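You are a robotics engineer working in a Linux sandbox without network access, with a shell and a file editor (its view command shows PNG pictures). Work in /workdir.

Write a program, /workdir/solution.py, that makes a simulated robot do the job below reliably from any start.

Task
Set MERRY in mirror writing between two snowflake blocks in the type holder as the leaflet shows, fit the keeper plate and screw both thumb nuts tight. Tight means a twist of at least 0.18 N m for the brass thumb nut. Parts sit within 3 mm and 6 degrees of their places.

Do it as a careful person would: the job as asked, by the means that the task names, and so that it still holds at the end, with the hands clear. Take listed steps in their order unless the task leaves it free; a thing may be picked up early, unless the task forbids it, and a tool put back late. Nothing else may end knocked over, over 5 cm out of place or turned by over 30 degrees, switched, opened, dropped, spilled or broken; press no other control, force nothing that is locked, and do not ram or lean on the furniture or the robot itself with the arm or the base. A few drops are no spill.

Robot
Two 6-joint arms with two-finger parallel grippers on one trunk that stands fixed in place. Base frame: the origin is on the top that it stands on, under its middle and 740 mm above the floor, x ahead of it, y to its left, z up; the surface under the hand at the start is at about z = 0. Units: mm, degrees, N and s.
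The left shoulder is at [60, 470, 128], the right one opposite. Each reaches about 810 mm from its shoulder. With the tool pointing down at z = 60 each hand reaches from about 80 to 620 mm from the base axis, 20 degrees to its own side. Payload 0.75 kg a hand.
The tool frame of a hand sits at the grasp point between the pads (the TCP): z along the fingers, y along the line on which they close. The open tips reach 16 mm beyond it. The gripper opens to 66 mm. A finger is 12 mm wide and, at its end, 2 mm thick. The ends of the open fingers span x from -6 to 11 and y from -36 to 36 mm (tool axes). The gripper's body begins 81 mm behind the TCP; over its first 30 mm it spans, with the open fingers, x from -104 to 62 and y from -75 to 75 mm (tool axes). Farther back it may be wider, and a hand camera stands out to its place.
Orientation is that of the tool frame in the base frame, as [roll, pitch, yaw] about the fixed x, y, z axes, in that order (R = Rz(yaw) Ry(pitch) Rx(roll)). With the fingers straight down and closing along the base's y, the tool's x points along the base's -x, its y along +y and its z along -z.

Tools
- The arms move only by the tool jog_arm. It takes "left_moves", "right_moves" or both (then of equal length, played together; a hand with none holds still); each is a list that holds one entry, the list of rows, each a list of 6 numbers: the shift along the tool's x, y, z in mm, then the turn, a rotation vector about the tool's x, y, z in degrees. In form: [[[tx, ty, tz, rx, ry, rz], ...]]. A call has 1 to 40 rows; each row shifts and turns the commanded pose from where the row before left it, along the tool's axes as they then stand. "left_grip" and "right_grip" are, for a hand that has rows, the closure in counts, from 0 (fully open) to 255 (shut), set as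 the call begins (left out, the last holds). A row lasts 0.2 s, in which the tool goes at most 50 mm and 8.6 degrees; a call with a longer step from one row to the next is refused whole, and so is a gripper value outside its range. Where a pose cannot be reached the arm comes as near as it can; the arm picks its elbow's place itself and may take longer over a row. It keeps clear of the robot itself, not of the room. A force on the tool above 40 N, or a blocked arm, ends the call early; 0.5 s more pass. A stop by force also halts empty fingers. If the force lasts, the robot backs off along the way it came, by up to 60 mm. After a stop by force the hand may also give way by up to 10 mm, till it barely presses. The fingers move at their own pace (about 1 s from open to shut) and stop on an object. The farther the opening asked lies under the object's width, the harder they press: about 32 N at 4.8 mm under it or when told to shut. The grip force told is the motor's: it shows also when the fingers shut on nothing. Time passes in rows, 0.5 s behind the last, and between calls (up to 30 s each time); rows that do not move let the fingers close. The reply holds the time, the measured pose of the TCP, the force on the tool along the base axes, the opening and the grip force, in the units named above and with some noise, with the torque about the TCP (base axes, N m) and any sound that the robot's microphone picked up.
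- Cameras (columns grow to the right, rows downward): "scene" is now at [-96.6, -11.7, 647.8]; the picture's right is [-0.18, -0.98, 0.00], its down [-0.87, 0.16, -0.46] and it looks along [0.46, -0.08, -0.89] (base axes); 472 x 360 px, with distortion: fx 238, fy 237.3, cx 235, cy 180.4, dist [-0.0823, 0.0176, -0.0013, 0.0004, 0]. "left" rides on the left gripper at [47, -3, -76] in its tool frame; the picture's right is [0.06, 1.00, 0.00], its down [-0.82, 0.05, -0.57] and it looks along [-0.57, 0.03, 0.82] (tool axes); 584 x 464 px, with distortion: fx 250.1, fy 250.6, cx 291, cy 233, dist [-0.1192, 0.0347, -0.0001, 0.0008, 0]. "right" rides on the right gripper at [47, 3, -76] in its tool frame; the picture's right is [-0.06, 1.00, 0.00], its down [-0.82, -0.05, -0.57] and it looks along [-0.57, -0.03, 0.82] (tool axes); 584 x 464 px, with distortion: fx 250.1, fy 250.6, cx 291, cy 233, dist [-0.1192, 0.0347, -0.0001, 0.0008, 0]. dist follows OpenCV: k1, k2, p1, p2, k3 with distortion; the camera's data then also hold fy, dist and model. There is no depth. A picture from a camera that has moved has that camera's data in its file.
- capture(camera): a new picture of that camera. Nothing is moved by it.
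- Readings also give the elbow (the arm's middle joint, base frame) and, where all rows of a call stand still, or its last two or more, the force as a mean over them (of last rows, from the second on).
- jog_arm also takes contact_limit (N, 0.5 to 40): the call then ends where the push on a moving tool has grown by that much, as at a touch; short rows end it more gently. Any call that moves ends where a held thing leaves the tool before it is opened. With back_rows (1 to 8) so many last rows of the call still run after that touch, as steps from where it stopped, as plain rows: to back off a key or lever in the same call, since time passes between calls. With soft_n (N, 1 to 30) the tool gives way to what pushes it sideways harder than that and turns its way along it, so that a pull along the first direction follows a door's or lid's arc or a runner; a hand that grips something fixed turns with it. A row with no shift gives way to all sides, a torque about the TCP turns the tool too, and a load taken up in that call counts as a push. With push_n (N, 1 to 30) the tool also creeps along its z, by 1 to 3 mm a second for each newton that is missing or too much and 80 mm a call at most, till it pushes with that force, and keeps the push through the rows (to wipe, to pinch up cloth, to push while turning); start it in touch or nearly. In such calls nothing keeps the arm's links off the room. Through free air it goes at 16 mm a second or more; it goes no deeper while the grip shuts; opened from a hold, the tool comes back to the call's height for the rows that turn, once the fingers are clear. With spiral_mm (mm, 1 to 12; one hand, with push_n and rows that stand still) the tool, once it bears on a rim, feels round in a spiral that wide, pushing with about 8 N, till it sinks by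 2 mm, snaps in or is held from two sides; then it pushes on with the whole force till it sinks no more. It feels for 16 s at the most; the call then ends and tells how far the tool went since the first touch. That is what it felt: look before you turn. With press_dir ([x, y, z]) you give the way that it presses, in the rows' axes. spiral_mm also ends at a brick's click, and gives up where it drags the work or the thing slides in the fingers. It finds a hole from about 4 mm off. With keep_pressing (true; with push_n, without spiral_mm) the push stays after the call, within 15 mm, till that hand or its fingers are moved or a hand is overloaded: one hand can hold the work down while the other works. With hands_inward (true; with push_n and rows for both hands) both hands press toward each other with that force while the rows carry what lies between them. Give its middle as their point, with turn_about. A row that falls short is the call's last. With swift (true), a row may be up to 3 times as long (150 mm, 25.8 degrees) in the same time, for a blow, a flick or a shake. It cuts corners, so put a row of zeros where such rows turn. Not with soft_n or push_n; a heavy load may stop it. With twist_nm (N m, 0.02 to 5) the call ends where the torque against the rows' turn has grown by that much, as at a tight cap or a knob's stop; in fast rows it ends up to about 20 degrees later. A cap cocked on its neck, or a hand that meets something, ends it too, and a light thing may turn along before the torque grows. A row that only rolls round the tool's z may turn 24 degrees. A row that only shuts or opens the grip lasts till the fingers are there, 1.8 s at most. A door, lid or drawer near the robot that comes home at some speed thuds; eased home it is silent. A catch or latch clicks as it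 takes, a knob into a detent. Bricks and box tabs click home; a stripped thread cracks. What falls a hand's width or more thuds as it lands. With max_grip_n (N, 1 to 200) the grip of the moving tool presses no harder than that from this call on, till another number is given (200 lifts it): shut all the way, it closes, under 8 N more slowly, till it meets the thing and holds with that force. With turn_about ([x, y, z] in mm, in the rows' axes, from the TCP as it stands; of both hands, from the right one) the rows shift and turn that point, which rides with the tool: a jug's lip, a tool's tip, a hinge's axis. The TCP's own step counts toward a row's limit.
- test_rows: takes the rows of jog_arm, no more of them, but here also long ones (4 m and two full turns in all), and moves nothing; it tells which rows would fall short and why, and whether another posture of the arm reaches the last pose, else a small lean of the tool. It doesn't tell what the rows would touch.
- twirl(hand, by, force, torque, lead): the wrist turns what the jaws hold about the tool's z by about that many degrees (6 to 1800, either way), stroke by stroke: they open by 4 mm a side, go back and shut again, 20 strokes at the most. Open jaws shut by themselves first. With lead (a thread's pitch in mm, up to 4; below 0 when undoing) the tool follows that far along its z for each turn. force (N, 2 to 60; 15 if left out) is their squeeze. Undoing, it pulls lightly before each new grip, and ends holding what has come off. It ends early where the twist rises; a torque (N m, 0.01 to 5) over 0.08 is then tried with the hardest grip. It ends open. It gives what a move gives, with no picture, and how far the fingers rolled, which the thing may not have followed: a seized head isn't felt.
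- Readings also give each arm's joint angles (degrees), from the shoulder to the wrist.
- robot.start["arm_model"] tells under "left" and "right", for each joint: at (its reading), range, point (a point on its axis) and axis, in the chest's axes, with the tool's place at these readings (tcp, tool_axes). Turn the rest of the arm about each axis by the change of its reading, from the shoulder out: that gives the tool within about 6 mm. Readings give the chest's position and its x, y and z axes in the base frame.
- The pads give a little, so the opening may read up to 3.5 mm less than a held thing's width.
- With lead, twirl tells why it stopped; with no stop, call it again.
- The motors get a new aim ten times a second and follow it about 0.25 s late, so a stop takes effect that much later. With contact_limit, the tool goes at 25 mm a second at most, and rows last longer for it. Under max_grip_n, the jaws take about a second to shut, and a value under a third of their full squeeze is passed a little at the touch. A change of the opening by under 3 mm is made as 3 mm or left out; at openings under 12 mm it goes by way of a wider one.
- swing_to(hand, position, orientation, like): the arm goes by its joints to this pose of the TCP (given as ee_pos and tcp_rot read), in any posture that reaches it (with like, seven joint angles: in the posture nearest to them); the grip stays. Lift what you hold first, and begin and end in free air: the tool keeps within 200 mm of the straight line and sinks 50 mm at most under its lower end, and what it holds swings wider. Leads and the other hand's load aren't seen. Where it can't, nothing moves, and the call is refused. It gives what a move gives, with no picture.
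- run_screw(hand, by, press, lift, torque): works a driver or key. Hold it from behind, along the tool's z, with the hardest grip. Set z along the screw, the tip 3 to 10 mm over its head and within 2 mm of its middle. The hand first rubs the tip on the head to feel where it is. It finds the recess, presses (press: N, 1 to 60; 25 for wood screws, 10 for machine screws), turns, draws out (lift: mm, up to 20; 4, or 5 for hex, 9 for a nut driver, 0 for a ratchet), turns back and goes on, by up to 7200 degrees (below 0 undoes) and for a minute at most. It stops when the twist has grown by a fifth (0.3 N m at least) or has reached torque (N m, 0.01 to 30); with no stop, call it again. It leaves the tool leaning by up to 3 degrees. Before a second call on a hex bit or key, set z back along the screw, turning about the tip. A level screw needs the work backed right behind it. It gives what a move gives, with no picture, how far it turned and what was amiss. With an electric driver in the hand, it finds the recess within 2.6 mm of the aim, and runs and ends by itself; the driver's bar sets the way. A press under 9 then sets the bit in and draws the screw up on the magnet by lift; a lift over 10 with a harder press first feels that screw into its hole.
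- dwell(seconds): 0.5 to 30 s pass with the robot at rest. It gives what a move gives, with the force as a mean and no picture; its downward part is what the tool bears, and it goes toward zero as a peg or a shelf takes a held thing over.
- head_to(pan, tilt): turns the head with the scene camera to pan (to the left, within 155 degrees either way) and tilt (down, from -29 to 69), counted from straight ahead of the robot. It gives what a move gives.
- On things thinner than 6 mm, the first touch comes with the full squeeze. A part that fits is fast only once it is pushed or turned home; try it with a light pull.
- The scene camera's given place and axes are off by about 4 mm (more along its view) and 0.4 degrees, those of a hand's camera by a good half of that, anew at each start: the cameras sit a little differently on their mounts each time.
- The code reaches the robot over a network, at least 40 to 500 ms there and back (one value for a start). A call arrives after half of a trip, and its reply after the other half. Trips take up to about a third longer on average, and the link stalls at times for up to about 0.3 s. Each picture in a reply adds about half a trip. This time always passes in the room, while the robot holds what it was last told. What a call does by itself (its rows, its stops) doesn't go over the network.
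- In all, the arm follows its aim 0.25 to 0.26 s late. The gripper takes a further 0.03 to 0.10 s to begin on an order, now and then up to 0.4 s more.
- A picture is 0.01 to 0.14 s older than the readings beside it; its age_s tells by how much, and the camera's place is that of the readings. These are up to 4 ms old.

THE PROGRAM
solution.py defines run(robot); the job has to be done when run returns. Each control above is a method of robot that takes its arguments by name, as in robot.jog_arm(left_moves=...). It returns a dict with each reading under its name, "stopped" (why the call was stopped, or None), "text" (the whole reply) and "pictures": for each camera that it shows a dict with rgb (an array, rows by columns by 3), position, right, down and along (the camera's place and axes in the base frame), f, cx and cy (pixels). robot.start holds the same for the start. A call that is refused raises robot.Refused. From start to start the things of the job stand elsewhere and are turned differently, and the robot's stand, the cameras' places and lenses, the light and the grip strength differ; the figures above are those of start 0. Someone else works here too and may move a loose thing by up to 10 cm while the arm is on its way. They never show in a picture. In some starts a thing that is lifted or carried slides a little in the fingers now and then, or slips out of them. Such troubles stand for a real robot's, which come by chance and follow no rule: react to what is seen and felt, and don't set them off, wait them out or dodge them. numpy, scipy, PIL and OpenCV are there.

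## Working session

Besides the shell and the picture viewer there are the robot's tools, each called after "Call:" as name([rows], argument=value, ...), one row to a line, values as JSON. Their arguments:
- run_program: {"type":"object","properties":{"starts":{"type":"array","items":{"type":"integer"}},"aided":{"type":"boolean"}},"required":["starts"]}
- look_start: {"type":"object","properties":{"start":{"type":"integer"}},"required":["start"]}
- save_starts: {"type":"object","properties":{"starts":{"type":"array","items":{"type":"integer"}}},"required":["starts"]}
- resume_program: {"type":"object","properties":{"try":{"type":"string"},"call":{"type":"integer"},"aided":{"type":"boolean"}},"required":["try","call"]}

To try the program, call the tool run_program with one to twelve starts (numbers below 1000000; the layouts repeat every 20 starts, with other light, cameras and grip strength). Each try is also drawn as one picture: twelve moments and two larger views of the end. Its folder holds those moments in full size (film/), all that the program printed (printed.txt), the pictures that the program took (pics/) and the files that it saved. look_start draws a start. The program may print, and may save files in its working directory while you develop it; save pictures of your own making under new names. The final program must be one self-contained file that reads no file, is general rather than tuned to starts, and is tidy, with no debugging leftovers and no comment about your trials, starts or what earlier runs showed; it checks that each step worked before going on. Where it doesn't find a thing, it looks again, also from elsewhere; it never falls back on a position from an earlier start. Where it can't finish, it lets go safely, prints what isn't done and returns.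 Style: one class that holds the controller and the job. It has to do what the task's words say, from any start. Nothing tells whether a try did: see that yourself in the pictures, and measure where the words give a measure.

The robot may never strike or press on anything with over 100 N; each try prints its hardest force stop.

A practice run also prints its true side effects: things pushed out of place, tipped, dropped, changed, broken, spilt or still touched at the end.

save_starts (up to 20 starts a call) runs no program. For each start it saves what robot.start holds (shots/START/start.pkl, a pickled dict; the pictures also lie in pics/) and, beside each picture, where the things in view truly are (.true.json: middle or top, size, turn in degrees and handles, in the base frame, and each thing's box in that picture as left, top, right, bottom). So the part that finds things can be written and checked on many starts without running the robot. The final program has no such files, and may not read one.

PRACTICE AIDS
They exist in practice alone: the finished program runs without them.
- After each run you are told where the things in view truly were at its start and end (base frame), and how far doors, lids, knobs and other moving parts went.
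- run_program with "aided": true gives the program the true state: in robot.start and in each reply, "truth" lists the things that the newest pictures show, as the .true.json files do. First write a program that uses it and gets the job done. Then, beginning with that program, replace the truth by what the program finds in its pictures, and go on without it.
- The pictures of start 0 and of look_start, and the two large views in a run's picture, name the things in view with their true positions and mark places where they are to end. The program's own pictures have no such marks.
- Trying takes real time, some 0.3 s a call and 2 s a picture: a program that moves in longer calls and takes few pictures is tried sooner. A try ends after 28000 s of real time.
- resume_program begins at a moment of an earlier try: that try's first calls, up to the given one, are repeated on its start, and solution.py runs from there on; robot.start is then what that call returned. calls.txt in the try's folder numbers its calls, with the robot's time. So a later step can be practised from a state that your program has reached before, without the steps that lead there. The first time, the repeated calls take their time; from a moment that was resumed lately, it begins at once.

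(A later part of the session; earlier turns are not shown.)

```bash
cd /workdir; mkdir -p tmp; python3 -c "
import cv2,numpy as np
ims=[cv2.imread(f'shots/{i}/pics/000_scene.png') for i in range(20)]
for k in range(2):
    rows=[np.hstack(ims[k*9+r*3:k*9+r*3+3]) for r in range(3)]
    cv2.imwrite(f'tmp/scenes{k}.png',np.vstack(rows))
im=cv2.imread('shots/0/pics/000_right.png')
cv2.imwrite('tmp/r0.png',cv2.resize(im[::-1,::-1],None,fx=2.5,fy=2.5,interpolation=cv2.INTER_CUBIC))
"
```

```text
(no output)
```

View /workdir/tmp/scenes0.png

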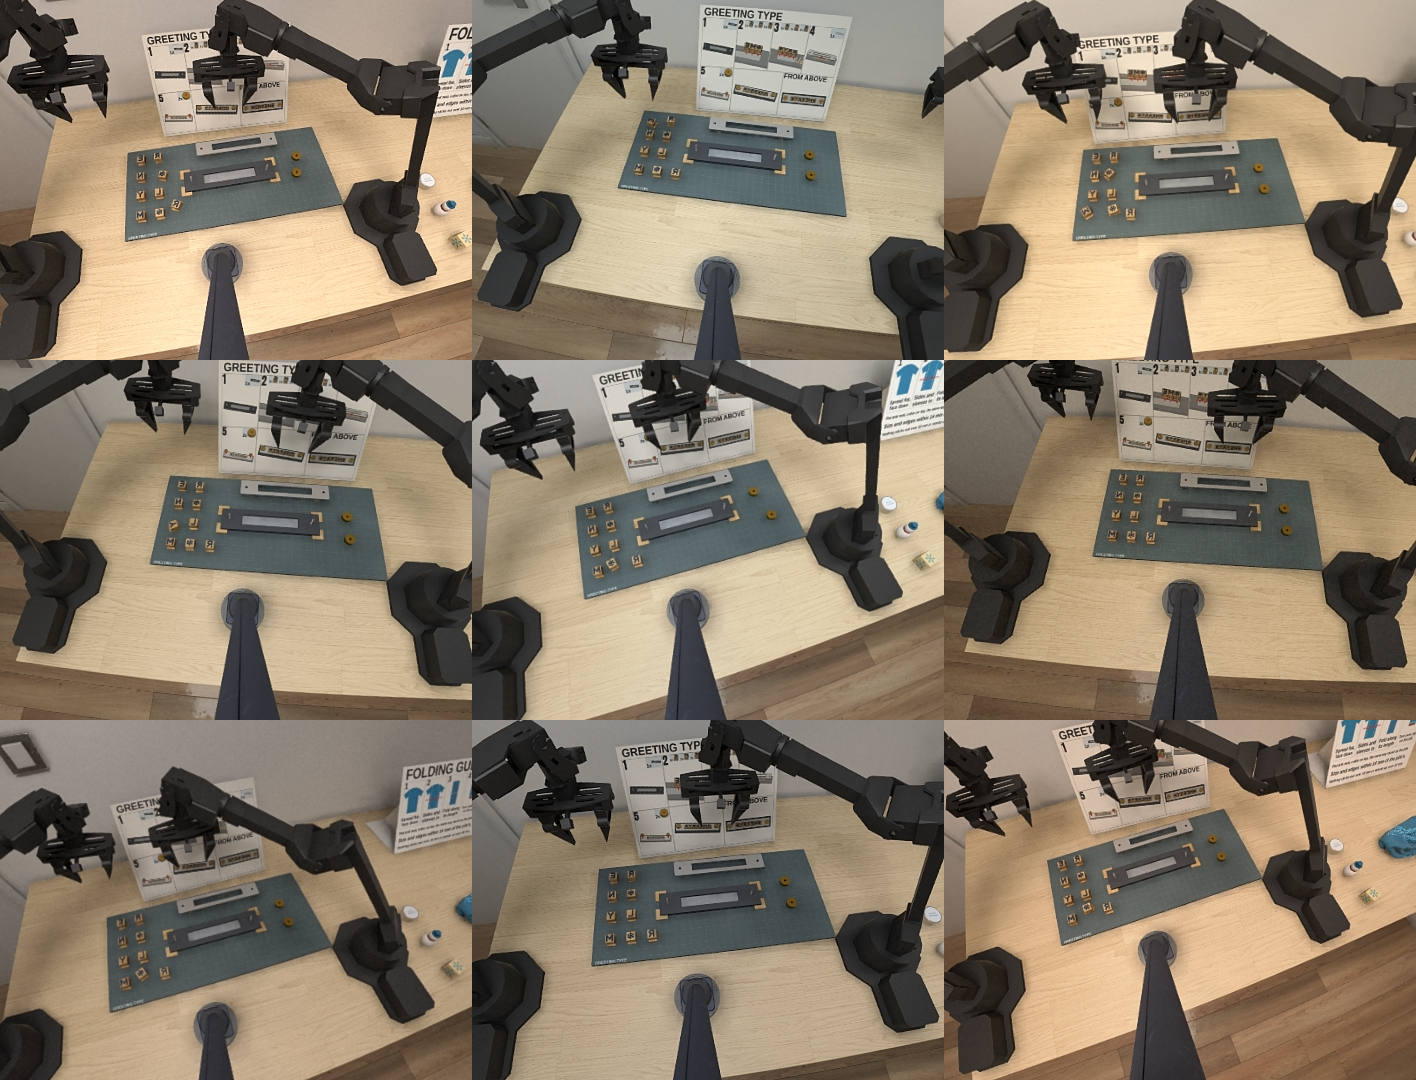

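View /workdir/tmp/r0.png

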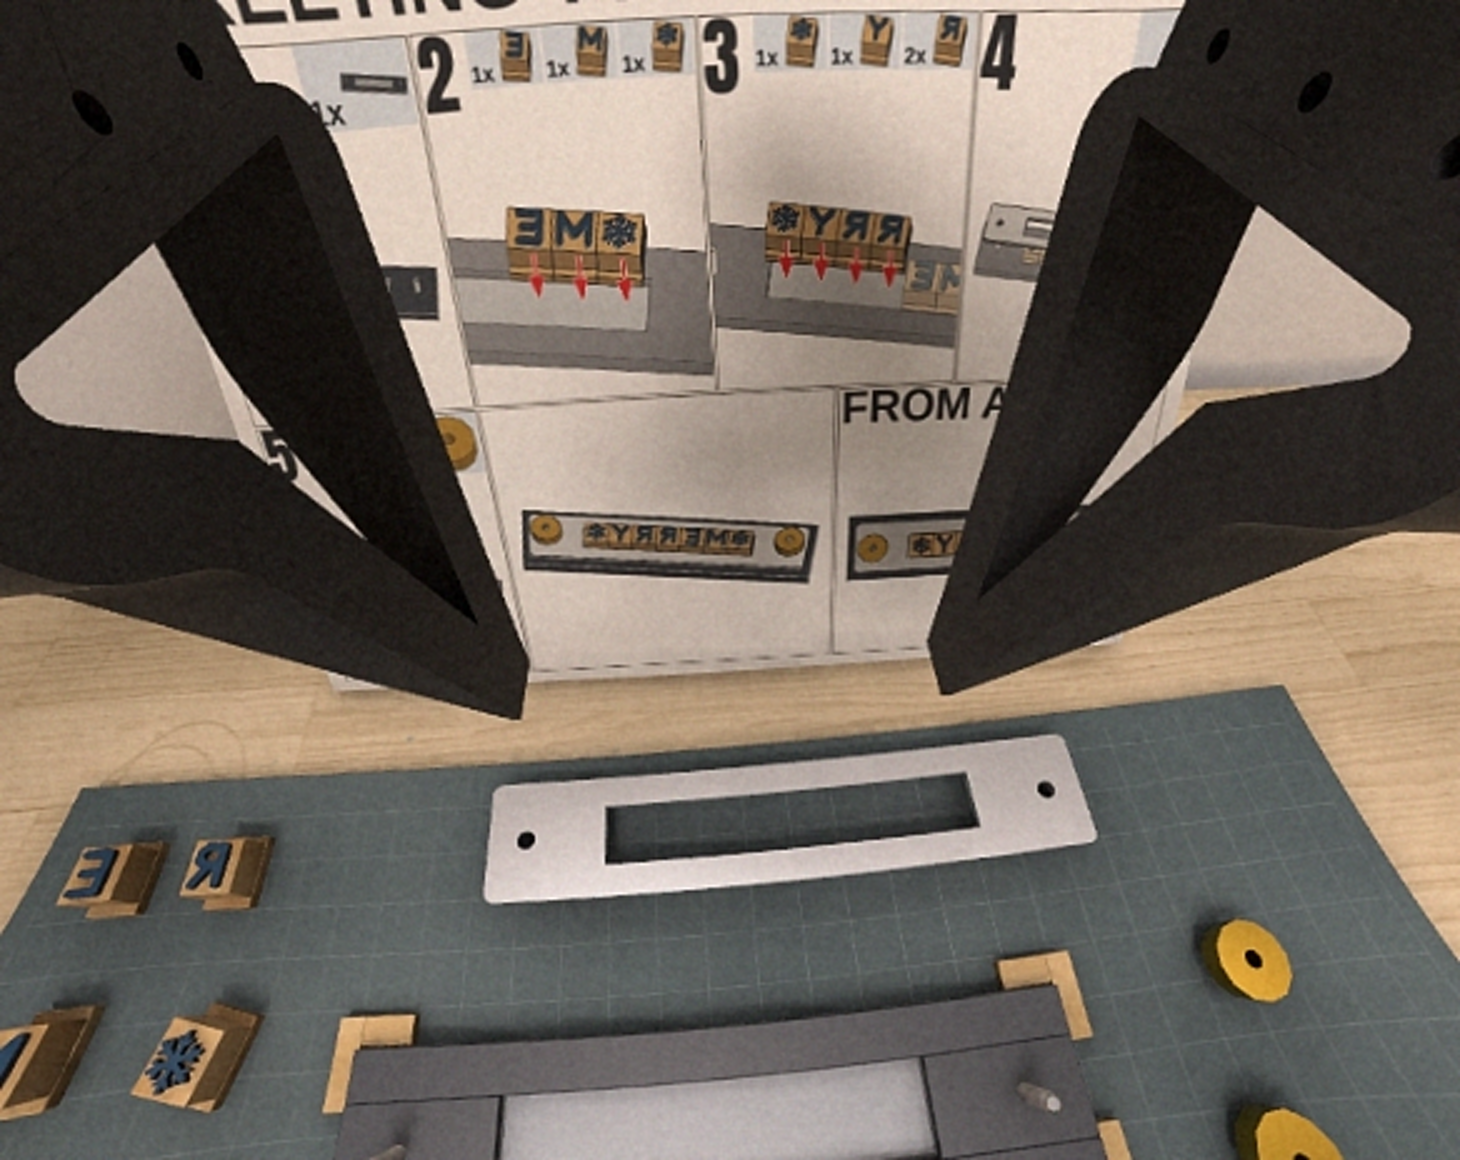

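```bash
cd /workdir; cat > solution.py <<'EOF'
import numpy as np, pickle, time
from scipy.spatial.transform import Rotation as Rot

def pose_of(r,h):
    T=np.eye(4); T[:3,:3]=Rot.from_euler('xyz',r[h+'_tcp_rot'],degrees=True).as_matrix(); T[:3,3]=r[h+'_ee_pos']; return T
def mk(p,yaw=0,tilt=0):
    R=Rot.from_euler('z',yaw,degrees=True).as_matrix()@np.diag([-1.,1,-1])@Rot.from_euler('y',tilt,degrees=True).as_matrix()
    T=np.eye(4);T[:3,:3]=R;T[:3,3]=p;return T
def rows(A,B,step=30,ang=7):
    rv=Rot.from_matrix(A[:3,:3].T@B[:3,:3]).as_rotvec()
    d=B[:3,3]-A[:3,3]
    n=int(max(1,np.ceil(np.linalg.norm(d)/step),np.ceil(np.degrees(np.linalg.norm(rv))/ang)))
    out=[]
    for i in range(n):
        R=A[:3,:3]@Rot.from_rotvec(rv*i/n).as_matrix()
        out.append([float(v) for v in list(R.T@d/n)+list(np.degrees(rv)/n)])
    return out
def run(robot):
    log=[]
    st=robot.start
    cmd={h:pose_of(st,h) for h in('left','right')}
    print([m for m in dir(robot) if not m.startswith('_')])
    def go(h,T,**kw):
        r=robot.jog_arm(**{h+'_moves':[rows(cmd[h],T)]},**kw)
        cmd[h]=T
        print(h,'cmd',T[:3,3].round(1),Rot.from_matrix(T[:3,:3]).as_euler('xyz',degrees=True).round(1),'->',r[h+'_ee_pos'],r[h+'_tcp_rot'],r[h+'_force'],r['stopped'],r['time'],list(r.get('pictures',{})))
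        if len(log)==0: print(r['text']); print(r.keys())
        if h not in r.get('pictures',{}):
            c=robot.capture(camera=h)
            if len(log)==0: print(c['text']); print(c.keys())
            log.append((h,T,r,c))
        else: log.append((h,T,r,r))
        return r
    go('right',mk([300,-80,200],0,-25))
    go('right',mk([300,-180,200],0,-25))
    go('right',mk([280,-200,150],0,20))
    go('right',mk([260,-270,70],0,0))
    go('right',mk([260,-270,50],0,-25))
    go('right',mk([260,-170,90],0,0))
    go('right',mk([355,-100,110],0,0))
    go('right',mk([355,-200,70],0,0))
    go('right',mk([280,-80,120],0,0))
    go('right',mk([260,-100,70],0,0))
    go('right',mk([300,-350,200],0,0))
    go('left',mk([270,170,150],0,0))
    go('left',mk([270,170,150],0,25))
    go('left',mk([226,170,70],0,25))
    go('left',mk([226,170,70],0,0))
    go('left',mk([226,170,70],90,0))
    go('left',mk([226,170,70],90,20))
    go('left',mk([250,0,90],90,20))
    go('left',mk([250,-60,70],90,20))
    go('left',mk([250,-126,70],90,20))
    go('left',mk([250,-126,70],90,20),left_grip=160)
    go('left',mk([250,-126,70],90,20),left_grip=255)
    pickle.dump(log,open('log.pkl','wb'))
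EOF
python3 -c "
from solution import *
print(mk([0,0,0],90,20).round(2)); print(mk([0,0,0],0,20).round(2))"
```

```text
[[-0.   -1.   -0.    0.  ]
 [-0.94  0.   -0.34  0.  ]
 [ 0.34  0.   -0.94  0.  ]
 [ 0.    0.    0.    1.  ]]
[[-0.94  0.   -0.34  0.  ]
 [ 0.    1.    0.    0.  ]
 [ 0.34  0.   -0.94  0.  ]
 [ 0.    0.    0.    1.  ]]
```

Call:
run_program(starts=[0], aided=true)

```text
start 0: the program ran to its end; ended at 36 s after 44 calls; force stops 0; side effects: none; picture: runs/003_start0/film.png
truly, at the start (base frame, mm): snowflake type block middle [283.0, 135.0, 20.0], turned -105.0 degrees; letter m type block middle [164.0, 200.0, 20.0], turned -90.0 degrees; letter e type block middle [350.0, 200.0, 20.0], turned -90.0 degrees; letter r type block middle [181.0, 101.0, 20.0], turned -117.0 degrees; letter r type block middle [350.0, 148.0, 20.0], turned -90.0 degrees; letter y type block middle [226.0, 200.0, 20.0], turned -90.0 degrees; snowflake type block middle [164.0, 148.0, 20.0], turned -90.0 degrees; keeper plate middle [355.0, -100.0, 23.0], turned -90.0 degrees; brass thumb nut middle [280.0, -275.0, 16.0], turned -90.0 degrees; brass thumb nut middle [223.0, -258.0, 16.0], turned -101.0 degrees; leaflet middle [531.0, -83.0, 133.0], turned -91.0 degrees; iron type holder middle [250.0, -60.0, 26.0], turned -90.0 degrees; type project board middle [250.0, -60.0, 10.0], turned -90.0 degrees; letter n type block middle [288.0, 200.0, 20.0], turned -90.0 degrees; letter l type block middle [226.0, 148.0, 20.0], turned -90.0 degrees
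truly, at the end (base frame, mm): snowflake type block middle [283.0, 135.0, 20.0], turned -105.0 degrees; letter m type block middle [164.0, 200.0, 20.0], turned -90.0 degrees; letter r type block middle [181.0, 101.0, 20.0], turned -117.0 degrees; letter r type block middle [350.0, 148.0, 20.0], turned -90.0 degrees; letter y type block middle [226.0, 200.0, 20.0], turned -90.0 degrees; snowflake type block middle [164.0, 148.0, 20.0], turned -90.0 degrees; keeper plate middle [355.0, -100.0, 23.0], turned -90.0 degrees; brass thumb nut middle [280.0, -275.0, 16.0], turned -90.0 degrees; brass thumb nut middle [223.0, -258.0, 16.0], turned -101.0 degrees; iron type holder middle [250.0, -60.0, 26.0], turned -90.0 degrees; type project board middle [250.0, -60.0, 10.0], turned -90.0 degrees; leaflet middle [531.0, -83.0, 133.0], turned -91.0 degrees; letter l type block middle [226.0, 148.0, 20.0], turned -90.0 degrees; letter n type block middle [288.0, 200.0, 20.0], turned -90.0 degrees; tin middle [125.0, -655.0, 12.0], turned -90.0 degrees; snowman middle [30.0, -650.0, 31.0], turned -90.0 degrees
8] [5.4, 12.3, 4.0] None 2.8 []
right cmd [ 280. -200.  150.] [180. -20. 180.] -> [278.7, -202.4, 153.3] [179.5, -19.4, -179.7] [-11.8, -9.5, -4.7] None 4.9 []
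right cmd [ 260. -270.   70.] [180.   0. 180.] -> [262.6, -268.0, 70.8] [179.8, -0.7, 179.7] [9.4, 8.4, -1.2] None 6.4 []
right cmd [ 260. -270.   50.] [180.  25. 180.] -> [261.4, -269.9, 49.5] [179.7, 24.6, 179.4] [6.3, 9.8, -2.9] None 7.9 []
right cmd [ 260. -170.   90.] [180.   0. 180.] -> [258.8, -173.4, 92.7] [179.4, 0.6, -179.6] [-7.5, -8.8, -1.9] None 9.3 []
right cmd [ 355. -100.  110.] [180.   0. 180.] -> [353.3, -101.5, 112.3] [179.5, 0.3, -179.8] [-10.9, -12.8, -3.4] None 10.8 []
right cmd [ 355. -200.   70.] [180.   0. 180.] -> [355.1, -198.6, 65.6] [-179.7, -0.8, -179.7] [11.2, 10.4, -1.6] None 12.3 []
right cmd [280. -80. 120.] [180.   0. 180.] -> [280.2, -83.9, 123.8] [179.5, 0.2, -179.8] [-8.4, -14.7, -4.2] None 14.2 []
right cmd [ 260. -100.   70.] [180.   0. 180.] -> [262.9, -98.9, 68.8] [-179.8, -0.1, -179.8] [6.9, 10.6, -0.1] None 15.2 []
right cmd [ 300. -350.  200.] [180.   0. 180.] -> [299.0, -351.6, 196.4] [179.6, -0.7, -179.7] [1.7, 2.0, -4.8] None 17.9 []
left cmd [270. 170. 150.] [180.   0. 180.] -> [271.1, 171.0, 157.7] [-179.3, 0.6, -179.9] [1.6, -0.7, 5.5] None 19.8 []
left cmd [270. 170. 150.] [180. -25. 180.] -> [268.9, 171.4, 152.1] [180.0, -24.4, -179.7] [-11.2, 10.4, -4.3] None 21.2 []
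left cmd [226. 170.  70.] [180. -25. 180.] -> [229.0, 170.4, 76.5] [-179.7, -24.4, -179.8] [2.8, -1.1, 6.4] None 22.7 []
left cmd [226. 170.  70.] [180.   0. 180.] -> [226.4, 169.7, 64.2] [178.9, -0.9, -179.8] [7.9, -12.4, -1.4] None 24.2 []
left cmd [226. 170.  70.] [180.   0. -90.] -> [226.8, 170.2, 64.2] [179.7, 1.2, -90.0] [6.8, -9.1, -1.9] None 27.5 []
left cmd [226. 170.  70.] [180. -20. -90.] -> [226.0, 169.1, 64.4] [179.4, -18.9, -89.8] [8.0, -12.9, -1.8] None 28.9 []
left cmd [250.   0.  90.] [180. -20. -90.] -> [250.4, 2.4, 92.3] [-179.7, -20.1, -89.9] [-6.0, 15.1, -1.3] None 30.8 []
left cmd [250. -60.  70.] [180. -20. -90.] -> [250.3, -57.4, 70.3] [-179.7, -19.9, -89.9] [-7.3, 17.7, -0.6] None 32.1 []
left cmd [ 250. -126.   70.] [180. -20. -90.] -> [251.1, -126.3, 69.6] [-179.7, -19.8, -90.0] [-8.0, 27.0, -3.3] None 33.5 []
left cmd [ 250. -126.   70.] [180. -20. -90.] -> [251.2, -126.8, 69.8] [-179.7, -19.8, -90.0] [-5.1, 15.6, 0.7] None 35.0 []
left cmd [ 250. -126.   70.] [180. -20. -90.] -> [251.1, -126.7, 69.9] [-179.7, -19.9, -90.0] [-6.1, 17.2, -0.2] None 36.1 []
```

```bash
cd /workdir; ls runs/003_start0 runs/003_start0/*; head -c 3500 runs/003_start0/printed.txt; head -5 runs/003_start0/calls.txt
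```

```text
runs/003_start0/calls.txt
runs/003_start0/film.png
runs/003_start0/log.pkl
runs/003_start0/printed.txt
runs/003_start0/solution.py

runs/003_start0:
calls.txt
film
film.png
log.pkl
pics
printed.txt
solution.py

runs/003_start0/film:
00_0s.png
01_6s.png
02_6s.png
03_12s.png
04_18s.png
05_18s.png
06_24s.png
07_24s.png
08_31s.png
09_36s.png
10_36s.png
11_36s.png

runs/003_start0/pics:
000_left.json
000_left.png
000_right.json
000_right.png
000_scene.json
000_scene.png
002_right.json
002_right.png
004_right.json
004_right.png
006_right.json
006_right.png
009_right.json
009_right.png
011_right.json
011_right.png
013_right.json
013_right.png
015_right.json
015_right.png
018_right.json
018_right.png
020_right.json
020_right.png
022_right.json
022_right.png
025_right.json
025_right.png
027_left.json
027_left.png
029_left.json
029_left.png
031_left.json
031_left.png
034_left.json
034_left.png
036_left.json
036_left.png
038_left.json
038_left.png
041_left.json
041_left.png
043_left.json
043_left.png
045_left.json
045_left.png
047_left.json
047_left.png
050_left.json
050_left.png
['Refused', 'start']
right cmd [300. -80. 200.] [180.  25. 180.] -> [300.8, -77.9, 194.3] [-179.3, 24.3, -179.6] [7.0, 17.2, 4.0] None 1.4 []
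time: 1.4
left_ee_pos: [281.7, 215.8, 300.9]
left_tcp_rot: [179.5, -0.3, 179.9]
left_force: [3.9, -3.6, 5.6]
left_wrist_torque: [0.16, 0.3, -0.08]
left_finger_gap: 65.9
left_grasp_force: 0.0
left_joint angles: [49.0, -2.3, 0.0, 78.7, -0.1, 104.1, 48.8]
left_elbow: [91.0, 433.9, 430.1]
right_ee_pos: [300.8, -77.9, 194.3]
right_tcp_rot: [-179.3, 24.3, -179.6]
right_force: [7.0, 17.2, 4.0]
right_wrist_torque: [-0.2, 0.17, -0.1]
right_finger_gap: 65.9
right_grasp_force: 0.2
right_joint angles: [68.0, 13.1, 0.0, 82.7, -23.3, 76.3, 71.8]
right_elbow: [106.9, -353.1, 407.1]
right joints allow a turn about the tool's z of: [100.0, -240.0]
chest position: [0.2, 0.0, 127.9]
chest axes: [[1.0, 0.0, 0.0], [0.0, 1.0, 0.0], [0.0, 0.0, 1.0]]
head pan, tilt: [-10.4, 62.4]
dict_keys(['stopped', 'text', 'time', 'left_ee_pos', 'left_tcp_rot', 'left_force', 'left_wrist_torque', 'left_finger_gap', 'left_grasp_force', 'left_joint angles', 'left_elbow', 'right_ee_pos', 'right_tcp_rot', 'right_force', 'right_wrist_torque', 'right_finger_gap', 'right_grasp_force', 'right_joint angles', 'right_elbow', "right joints allow a turn about the tool's z of", 'chest position', 'chest axes', 'head pan, tilt', 'truth', 'pictures'])
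taken
dict_keys(['stopped', 'text', 'taken', 'truth', 'pictures'])
right cmd [ 300. -180.  200.] [180.  25. 180.] -> [299.8, -176.9, 199.0] [-179.5, 25.1, -179.8] [5.4, 12.3, 4.0] None 2.8 []
right cmd [ 280. -200.  150.] [180. -20. 180.] -> [278.7, -202.4, 153.3] [179.5, -19.4, -179.7] [-11.8, -9.5, -4.7] None 4.9 []
right cmd [ 260. -270.   70.] [180.   0. 180.] -> [262.6, -268.0, 70.8] [179.8, -0.7, 179.7] [9.4, 8.4, -1.2] None 6.4 []
right cmd [ 260. -270.   50.] [180.  25. 180.] -> [261.4, -269.9, 49.5] [179.7, 24.6, 179.4] [6.3, 9.8, -2.9] None 7.9 []
right cmd [ 260. -170.   90.] [180.   0. 180.] -> [258.8, -173.4, 92.7] [179.4, 0.6, -179.6] [-7.5, -8.8, -1.9] None 9.3 []
right cmd [ 355. -100.  110.] [180.   0. 180.] -> [353.3, -101.5, 112.3] [179.5, 0.3, -179.8] [-10.9, -12.8, -3.4] None 10.8 []
right cmd [ 355. -200.   70.] [180.   0. 180.] -> [355.1, -198.6, 65.6] [-179.7, -0.8, -179.7] [11.2, 10.4, -1.6] None 12.3 []
right cmd [280. -80. 120.] [180.   0. 180.] -> [280.2, -83.9, 123.8] [179.5, 0.2, -179.8] [-8.4, -14.7, -4.2] None 14.2 []
right cmd [ 260. -100.   70.] [180.   0. 180.] -> [262.9, -98.9, 68.8] [-179.8, -0.1, -179.8] [6.9, 10.6, -0.1] None 15.2 []
right cmd [ 300. -350.  200.] [180.   0. 180.] -> [299.0, -351.6, 196.4] [179.6, -0.7, -179.7] [1.7, 2.0, -4.8] None 17.9 []
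left cmd [270. 170. 150.] [180.   0. 180.] -> [271.1, 171.0, 157.7] [-179.3, 0.6, -179.9] [1.6, -0.7, 5.5] None 19.8 []
left cmd [270. 170. 150.] [180. -25. 180.] -> [268.9, 171.4, 152.1] [180.0, -24.4, -179.7] [-11.2, 10.4, -4.3] None 21.2 []
left cmd [226. 170.  70.] [180. -25. 180.] -> [229.0, 170.4, 76.5] [-179.7, -24.4, -179.8] [2.8, -1.1, 6.4] None 22.7 []
left cmd [226. 170.  70.] [180.   0. 180.] -> [226.4, 169.7, 64.2] [178.9, -0.9, -179.8] [7.9, -12.4, -1.4] None 24.2 []
left cmd [226. 170.  70.] [180.   0. -90.] -> [226.8, 170.2, 64.2] [179.7, 1.2, -90.0] [6.8, -9.1, -1.9] None 27.5 []
left cmd [226. 170.  70.] [180. -20. -90.] -> [226.0, 169.1, 64.4] [179.4, -18.9, -89.8] [8.0, -12.9, -1.8] None 28.9 []
left cmd [250.   0.  90.] [180. -20. -90.] -> [250.4, 2.4, 92.3] [-179.7, -20.1, -89.9] [-6.0, 15.1, 1 1.4 s jog_arm
2 1.4 s capture
3 2.8 s jog_arm
4 2.9 s capture
5 4.9 s jog_arm
```

```bash
cd /workdir; cat > tools.py <<'EOF'
import cv2,numpy as np,sys,glob
def sheet(files,out,cols=3,scale=1.0,flip=True):
    ims=[]
    for f in files:
        im=cv2.imread(f) if isinstance(f,str) else f
        if flip: im=im[::-1,::-1].copy()
        if scale!=1: im=cv2.resize(im,None,fx=scale,fy=scale,interpolation=cv2.INTER_CUBIC if scale>1 else cv2.INTER_AREA)
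        if isinstance(f,str): cv2.putText(im,f.split('/')[-1],(5,15),0,0.5,(0,255,255),1)
        ims.append(im)
    H=max(i.shape[0] for i in ims);W=max(i.shape[1] for i in ims)
    ims=[cv2.copyMakeBorder(i,0,H-i.shape[0],0,W-i.shape[1],0) for i in ims]
    while len(ims)%cols: ims.append(np.zeros_like(ims[0]))
    cv2.imwrite(out,np.vstack([np.hstack(ims[i:i+cols]) for i in range(0,len(ims),cols)]))
if __name__=='__main__':
    sheet(sys.argv[4:],sys.argv[1],int(sys.argv[2]),float(sys.argv[3]))
EOF
P=runs/003_start0/pics; python3 tools.py tmp/a.png 3 1 $P/00[2469]_right.png $P/01*_right.png $P/020_right.png; python3 tools.py tmp/b.png 3 1 $P/029_left.png $P/03*_left.png $P/04[1357]_left.png
```

```text
(no output)
```

View /workdir/tmp/a.png

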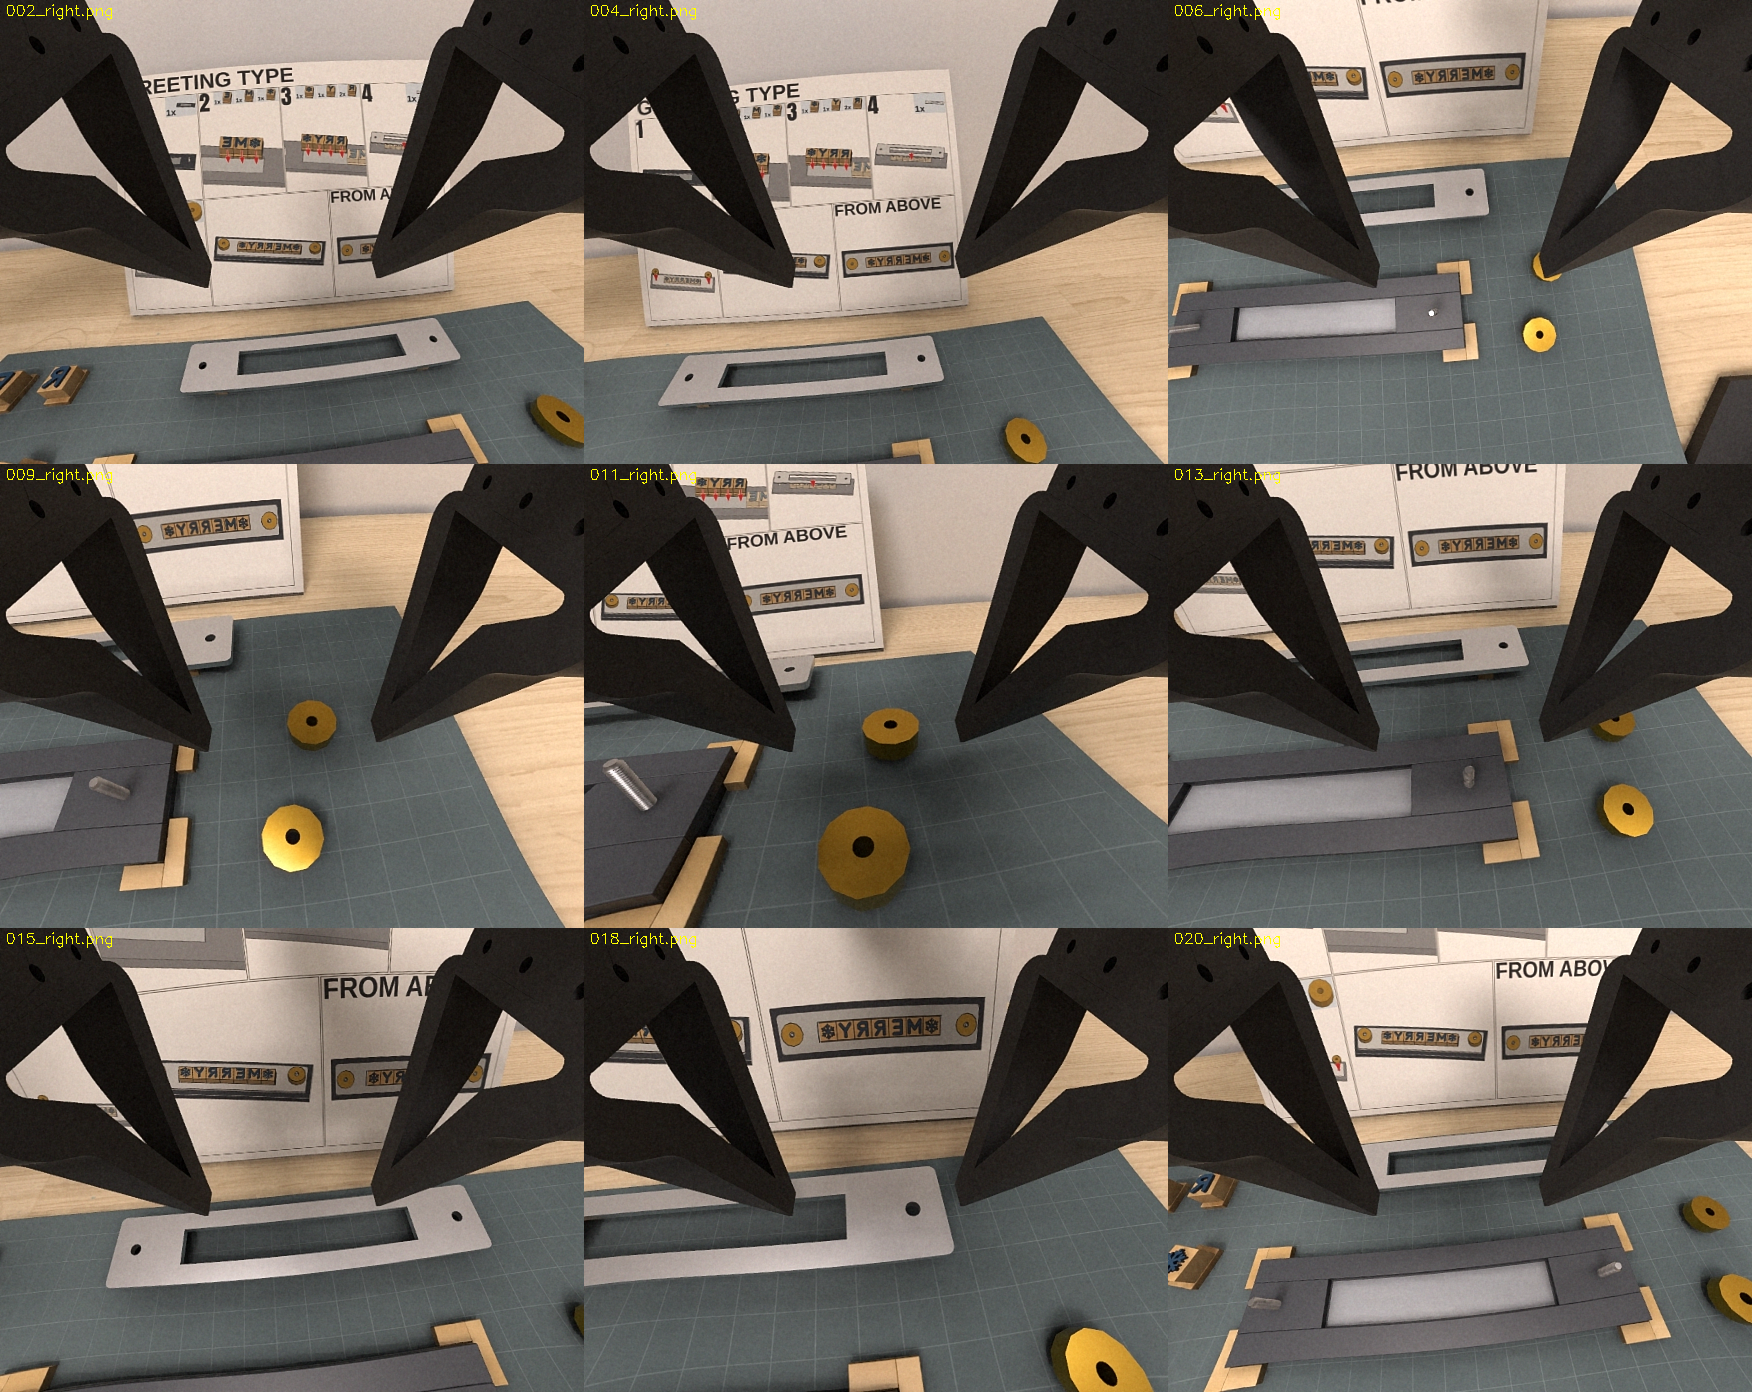

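View /workdir/tmp/b.png

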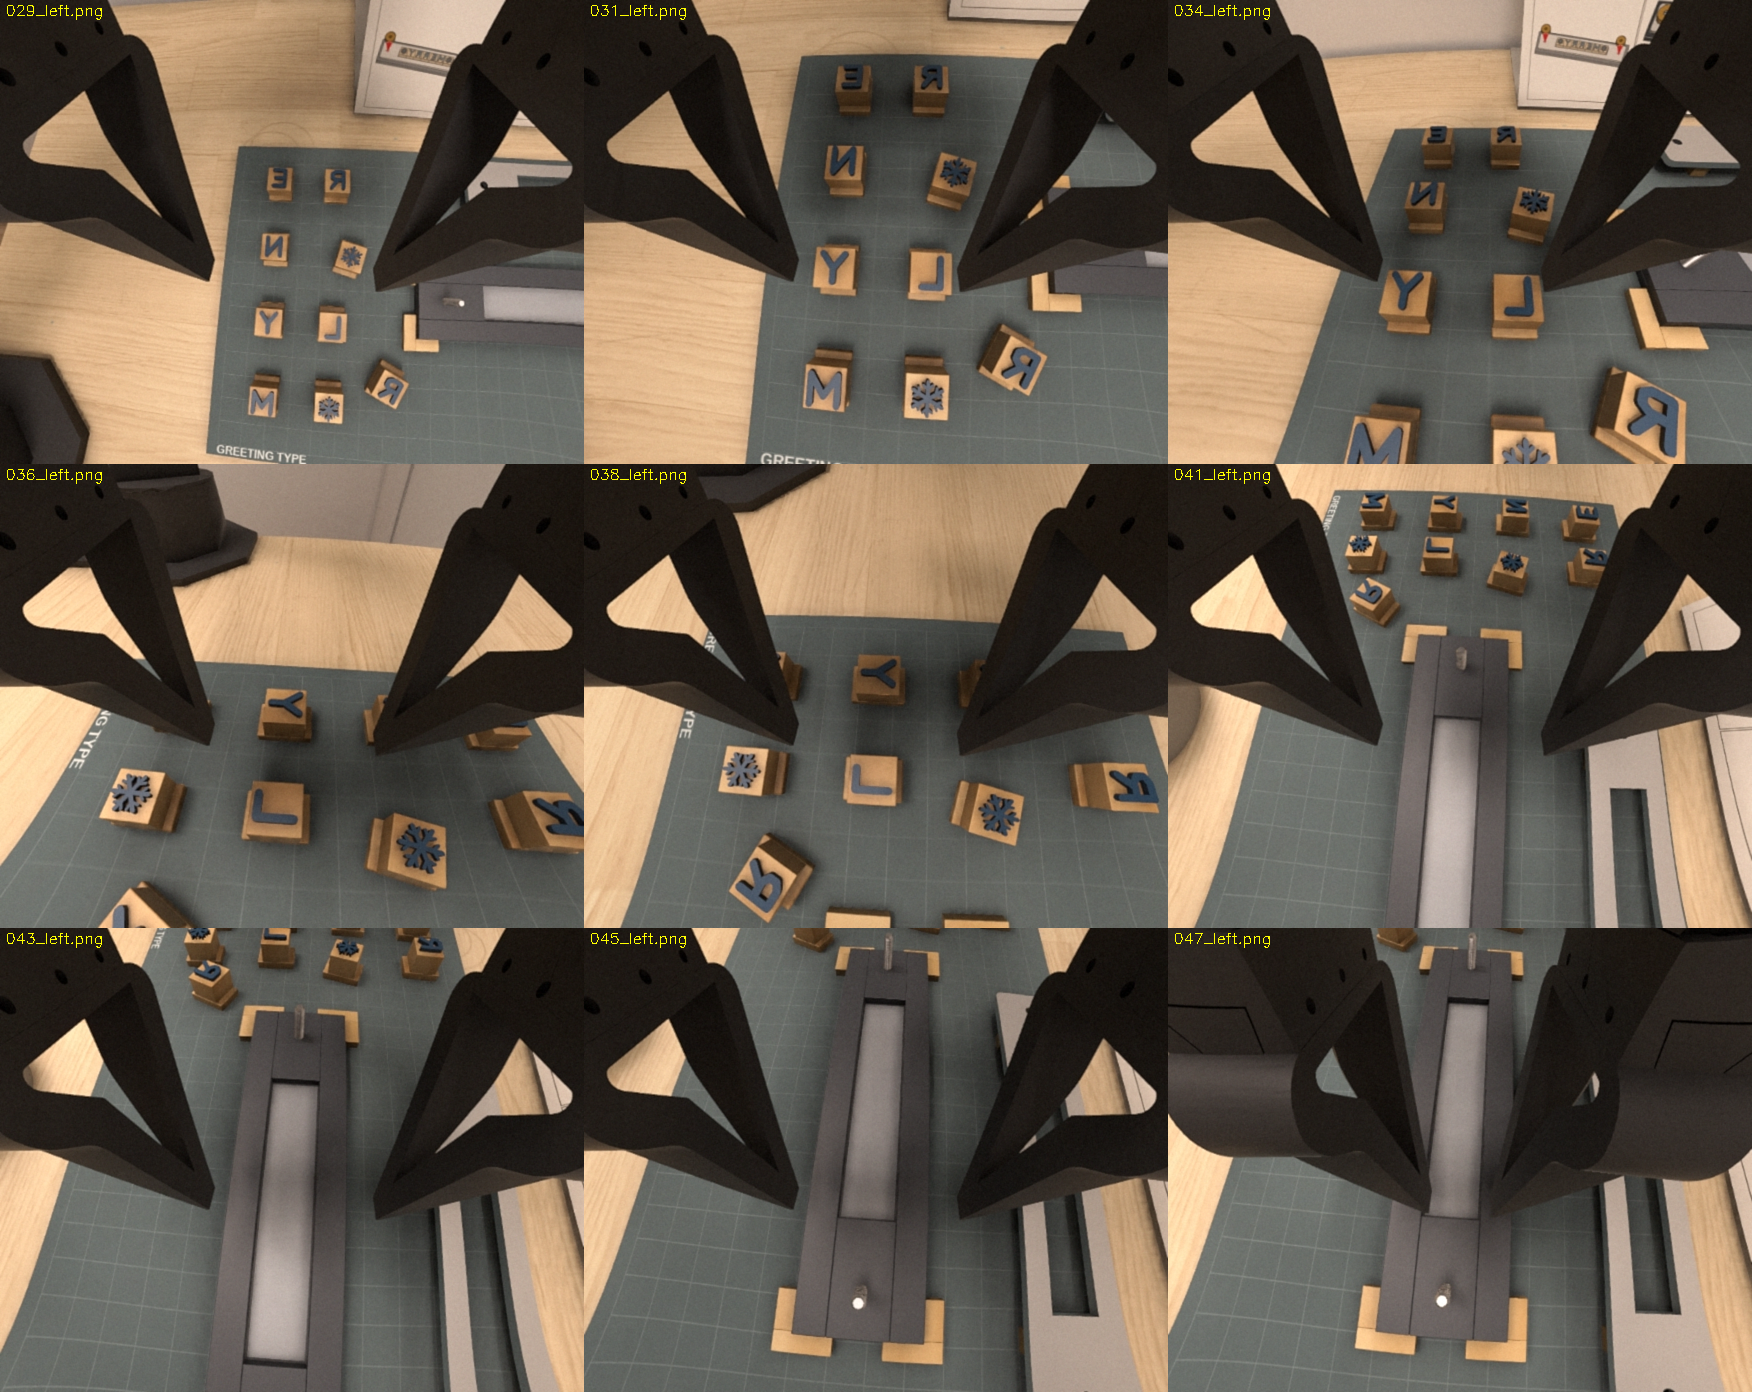

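```bash
cd /workdir; cat > geo.py <<'EOF'
import numpy as np, cv2, pickle, json
from scipy.spatial.transform import Rotation as Rot
def camT(p):
    T=np.eye(4); R=np.c_[p['right'],p['down'],p['along']]; u,s,v=np.linalg.svd(R); T[:3,:3]=u@v; T[:3,3]=p['position']; return T
def proj(p,T,X):
    X=np.asarray(X,float); c=(X-T[:3,3])@T[:3,:3]
    x=c[...,0]/c[...,2]; y=c[...,1]/c[...,2]; k1,k2,p1,p2,k3=p['dist']; r=x*x+y*y
    g=1+r*(k1+r*(k2+r*k3))
    return np.stack([p['f']*(x*g+2*p1*x*y+p2*(r+2*x*x))+p['cx'],p['fy']*(y*g+p1*(r+2*y*y)+2*p2*x*y)+p['cy']],-1),c[...,2],r
def rect(p,T,z,x0,x1,y0,y1,res=0.5):
    xs=np.arange(x1,x0,-res); ys=np.arange(y1,y0,-res)
    X=np.stack(np.meshgrid(xs,ys,indexing='ij')+(np.full((len(xs),len(ys)),z),),-1)
    uv,d,r=proj(p,T,X); uv[(d<1)|(r>4)]=-10
    return cv2.remap(p['rgb'],uv[...,0].astype('f4'),uv[...,1].astype('f4'),cv2.INTER_CUBIC)
EOF
python3 -c "
from geo import *
import tools
log=pickle.load(open('runs/003_start0/log.pkl','rb'))
print(log[0][3]['taken'], log[0][2]['pictures'])
print([t for t in log[5][3]['truth']][:3])
ims=[]
for i in [2,5,8,12,17,19]:
    h,T,r,c=log[i]; p=c['pictures'][h]
    im=rect(p,camT(p),8,80,420,-390,270,0.75)[...,::-1].copy()
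    f=lambda x,y:(int((270-y)/.75),int((420-x)/.75))
    cv2.rectangle(im,f(395,250),f(105,-370),(0,0,255)); cv2.rectangle(im,f(282,75),f(218,-195),(0,0,255))
    ims.append(im)
tools.sheet(ims,'tmp/a.png',2,1,False)
"
```

```text
 {}
[{'name': 'snowflake type block', 'centre': [283.0, 135.0, 20.0], 'size': [22.0, 30.0, 23.0], 'yaw': -105.0, 'tilt': 0, 'foot_top_z': [8.0, 31.0]}, {'name': 'letter m type block', 'centre': [164.0, 200.0, 20.0], 'size': [22.0, 30.0, 23.0], 'yaw': -90.0, 'tilt': 0, 'foot_top_z': [8.0, 31.0]}, {'name': 'letter e type block', 'centre': [350.0, 200.0, 20.0], 'size': [22.0, 30.0, 23.0], 'yaw': -90.0, 'tilt': 0, 'foot_top_z': [8.0, 31.0]}]
```

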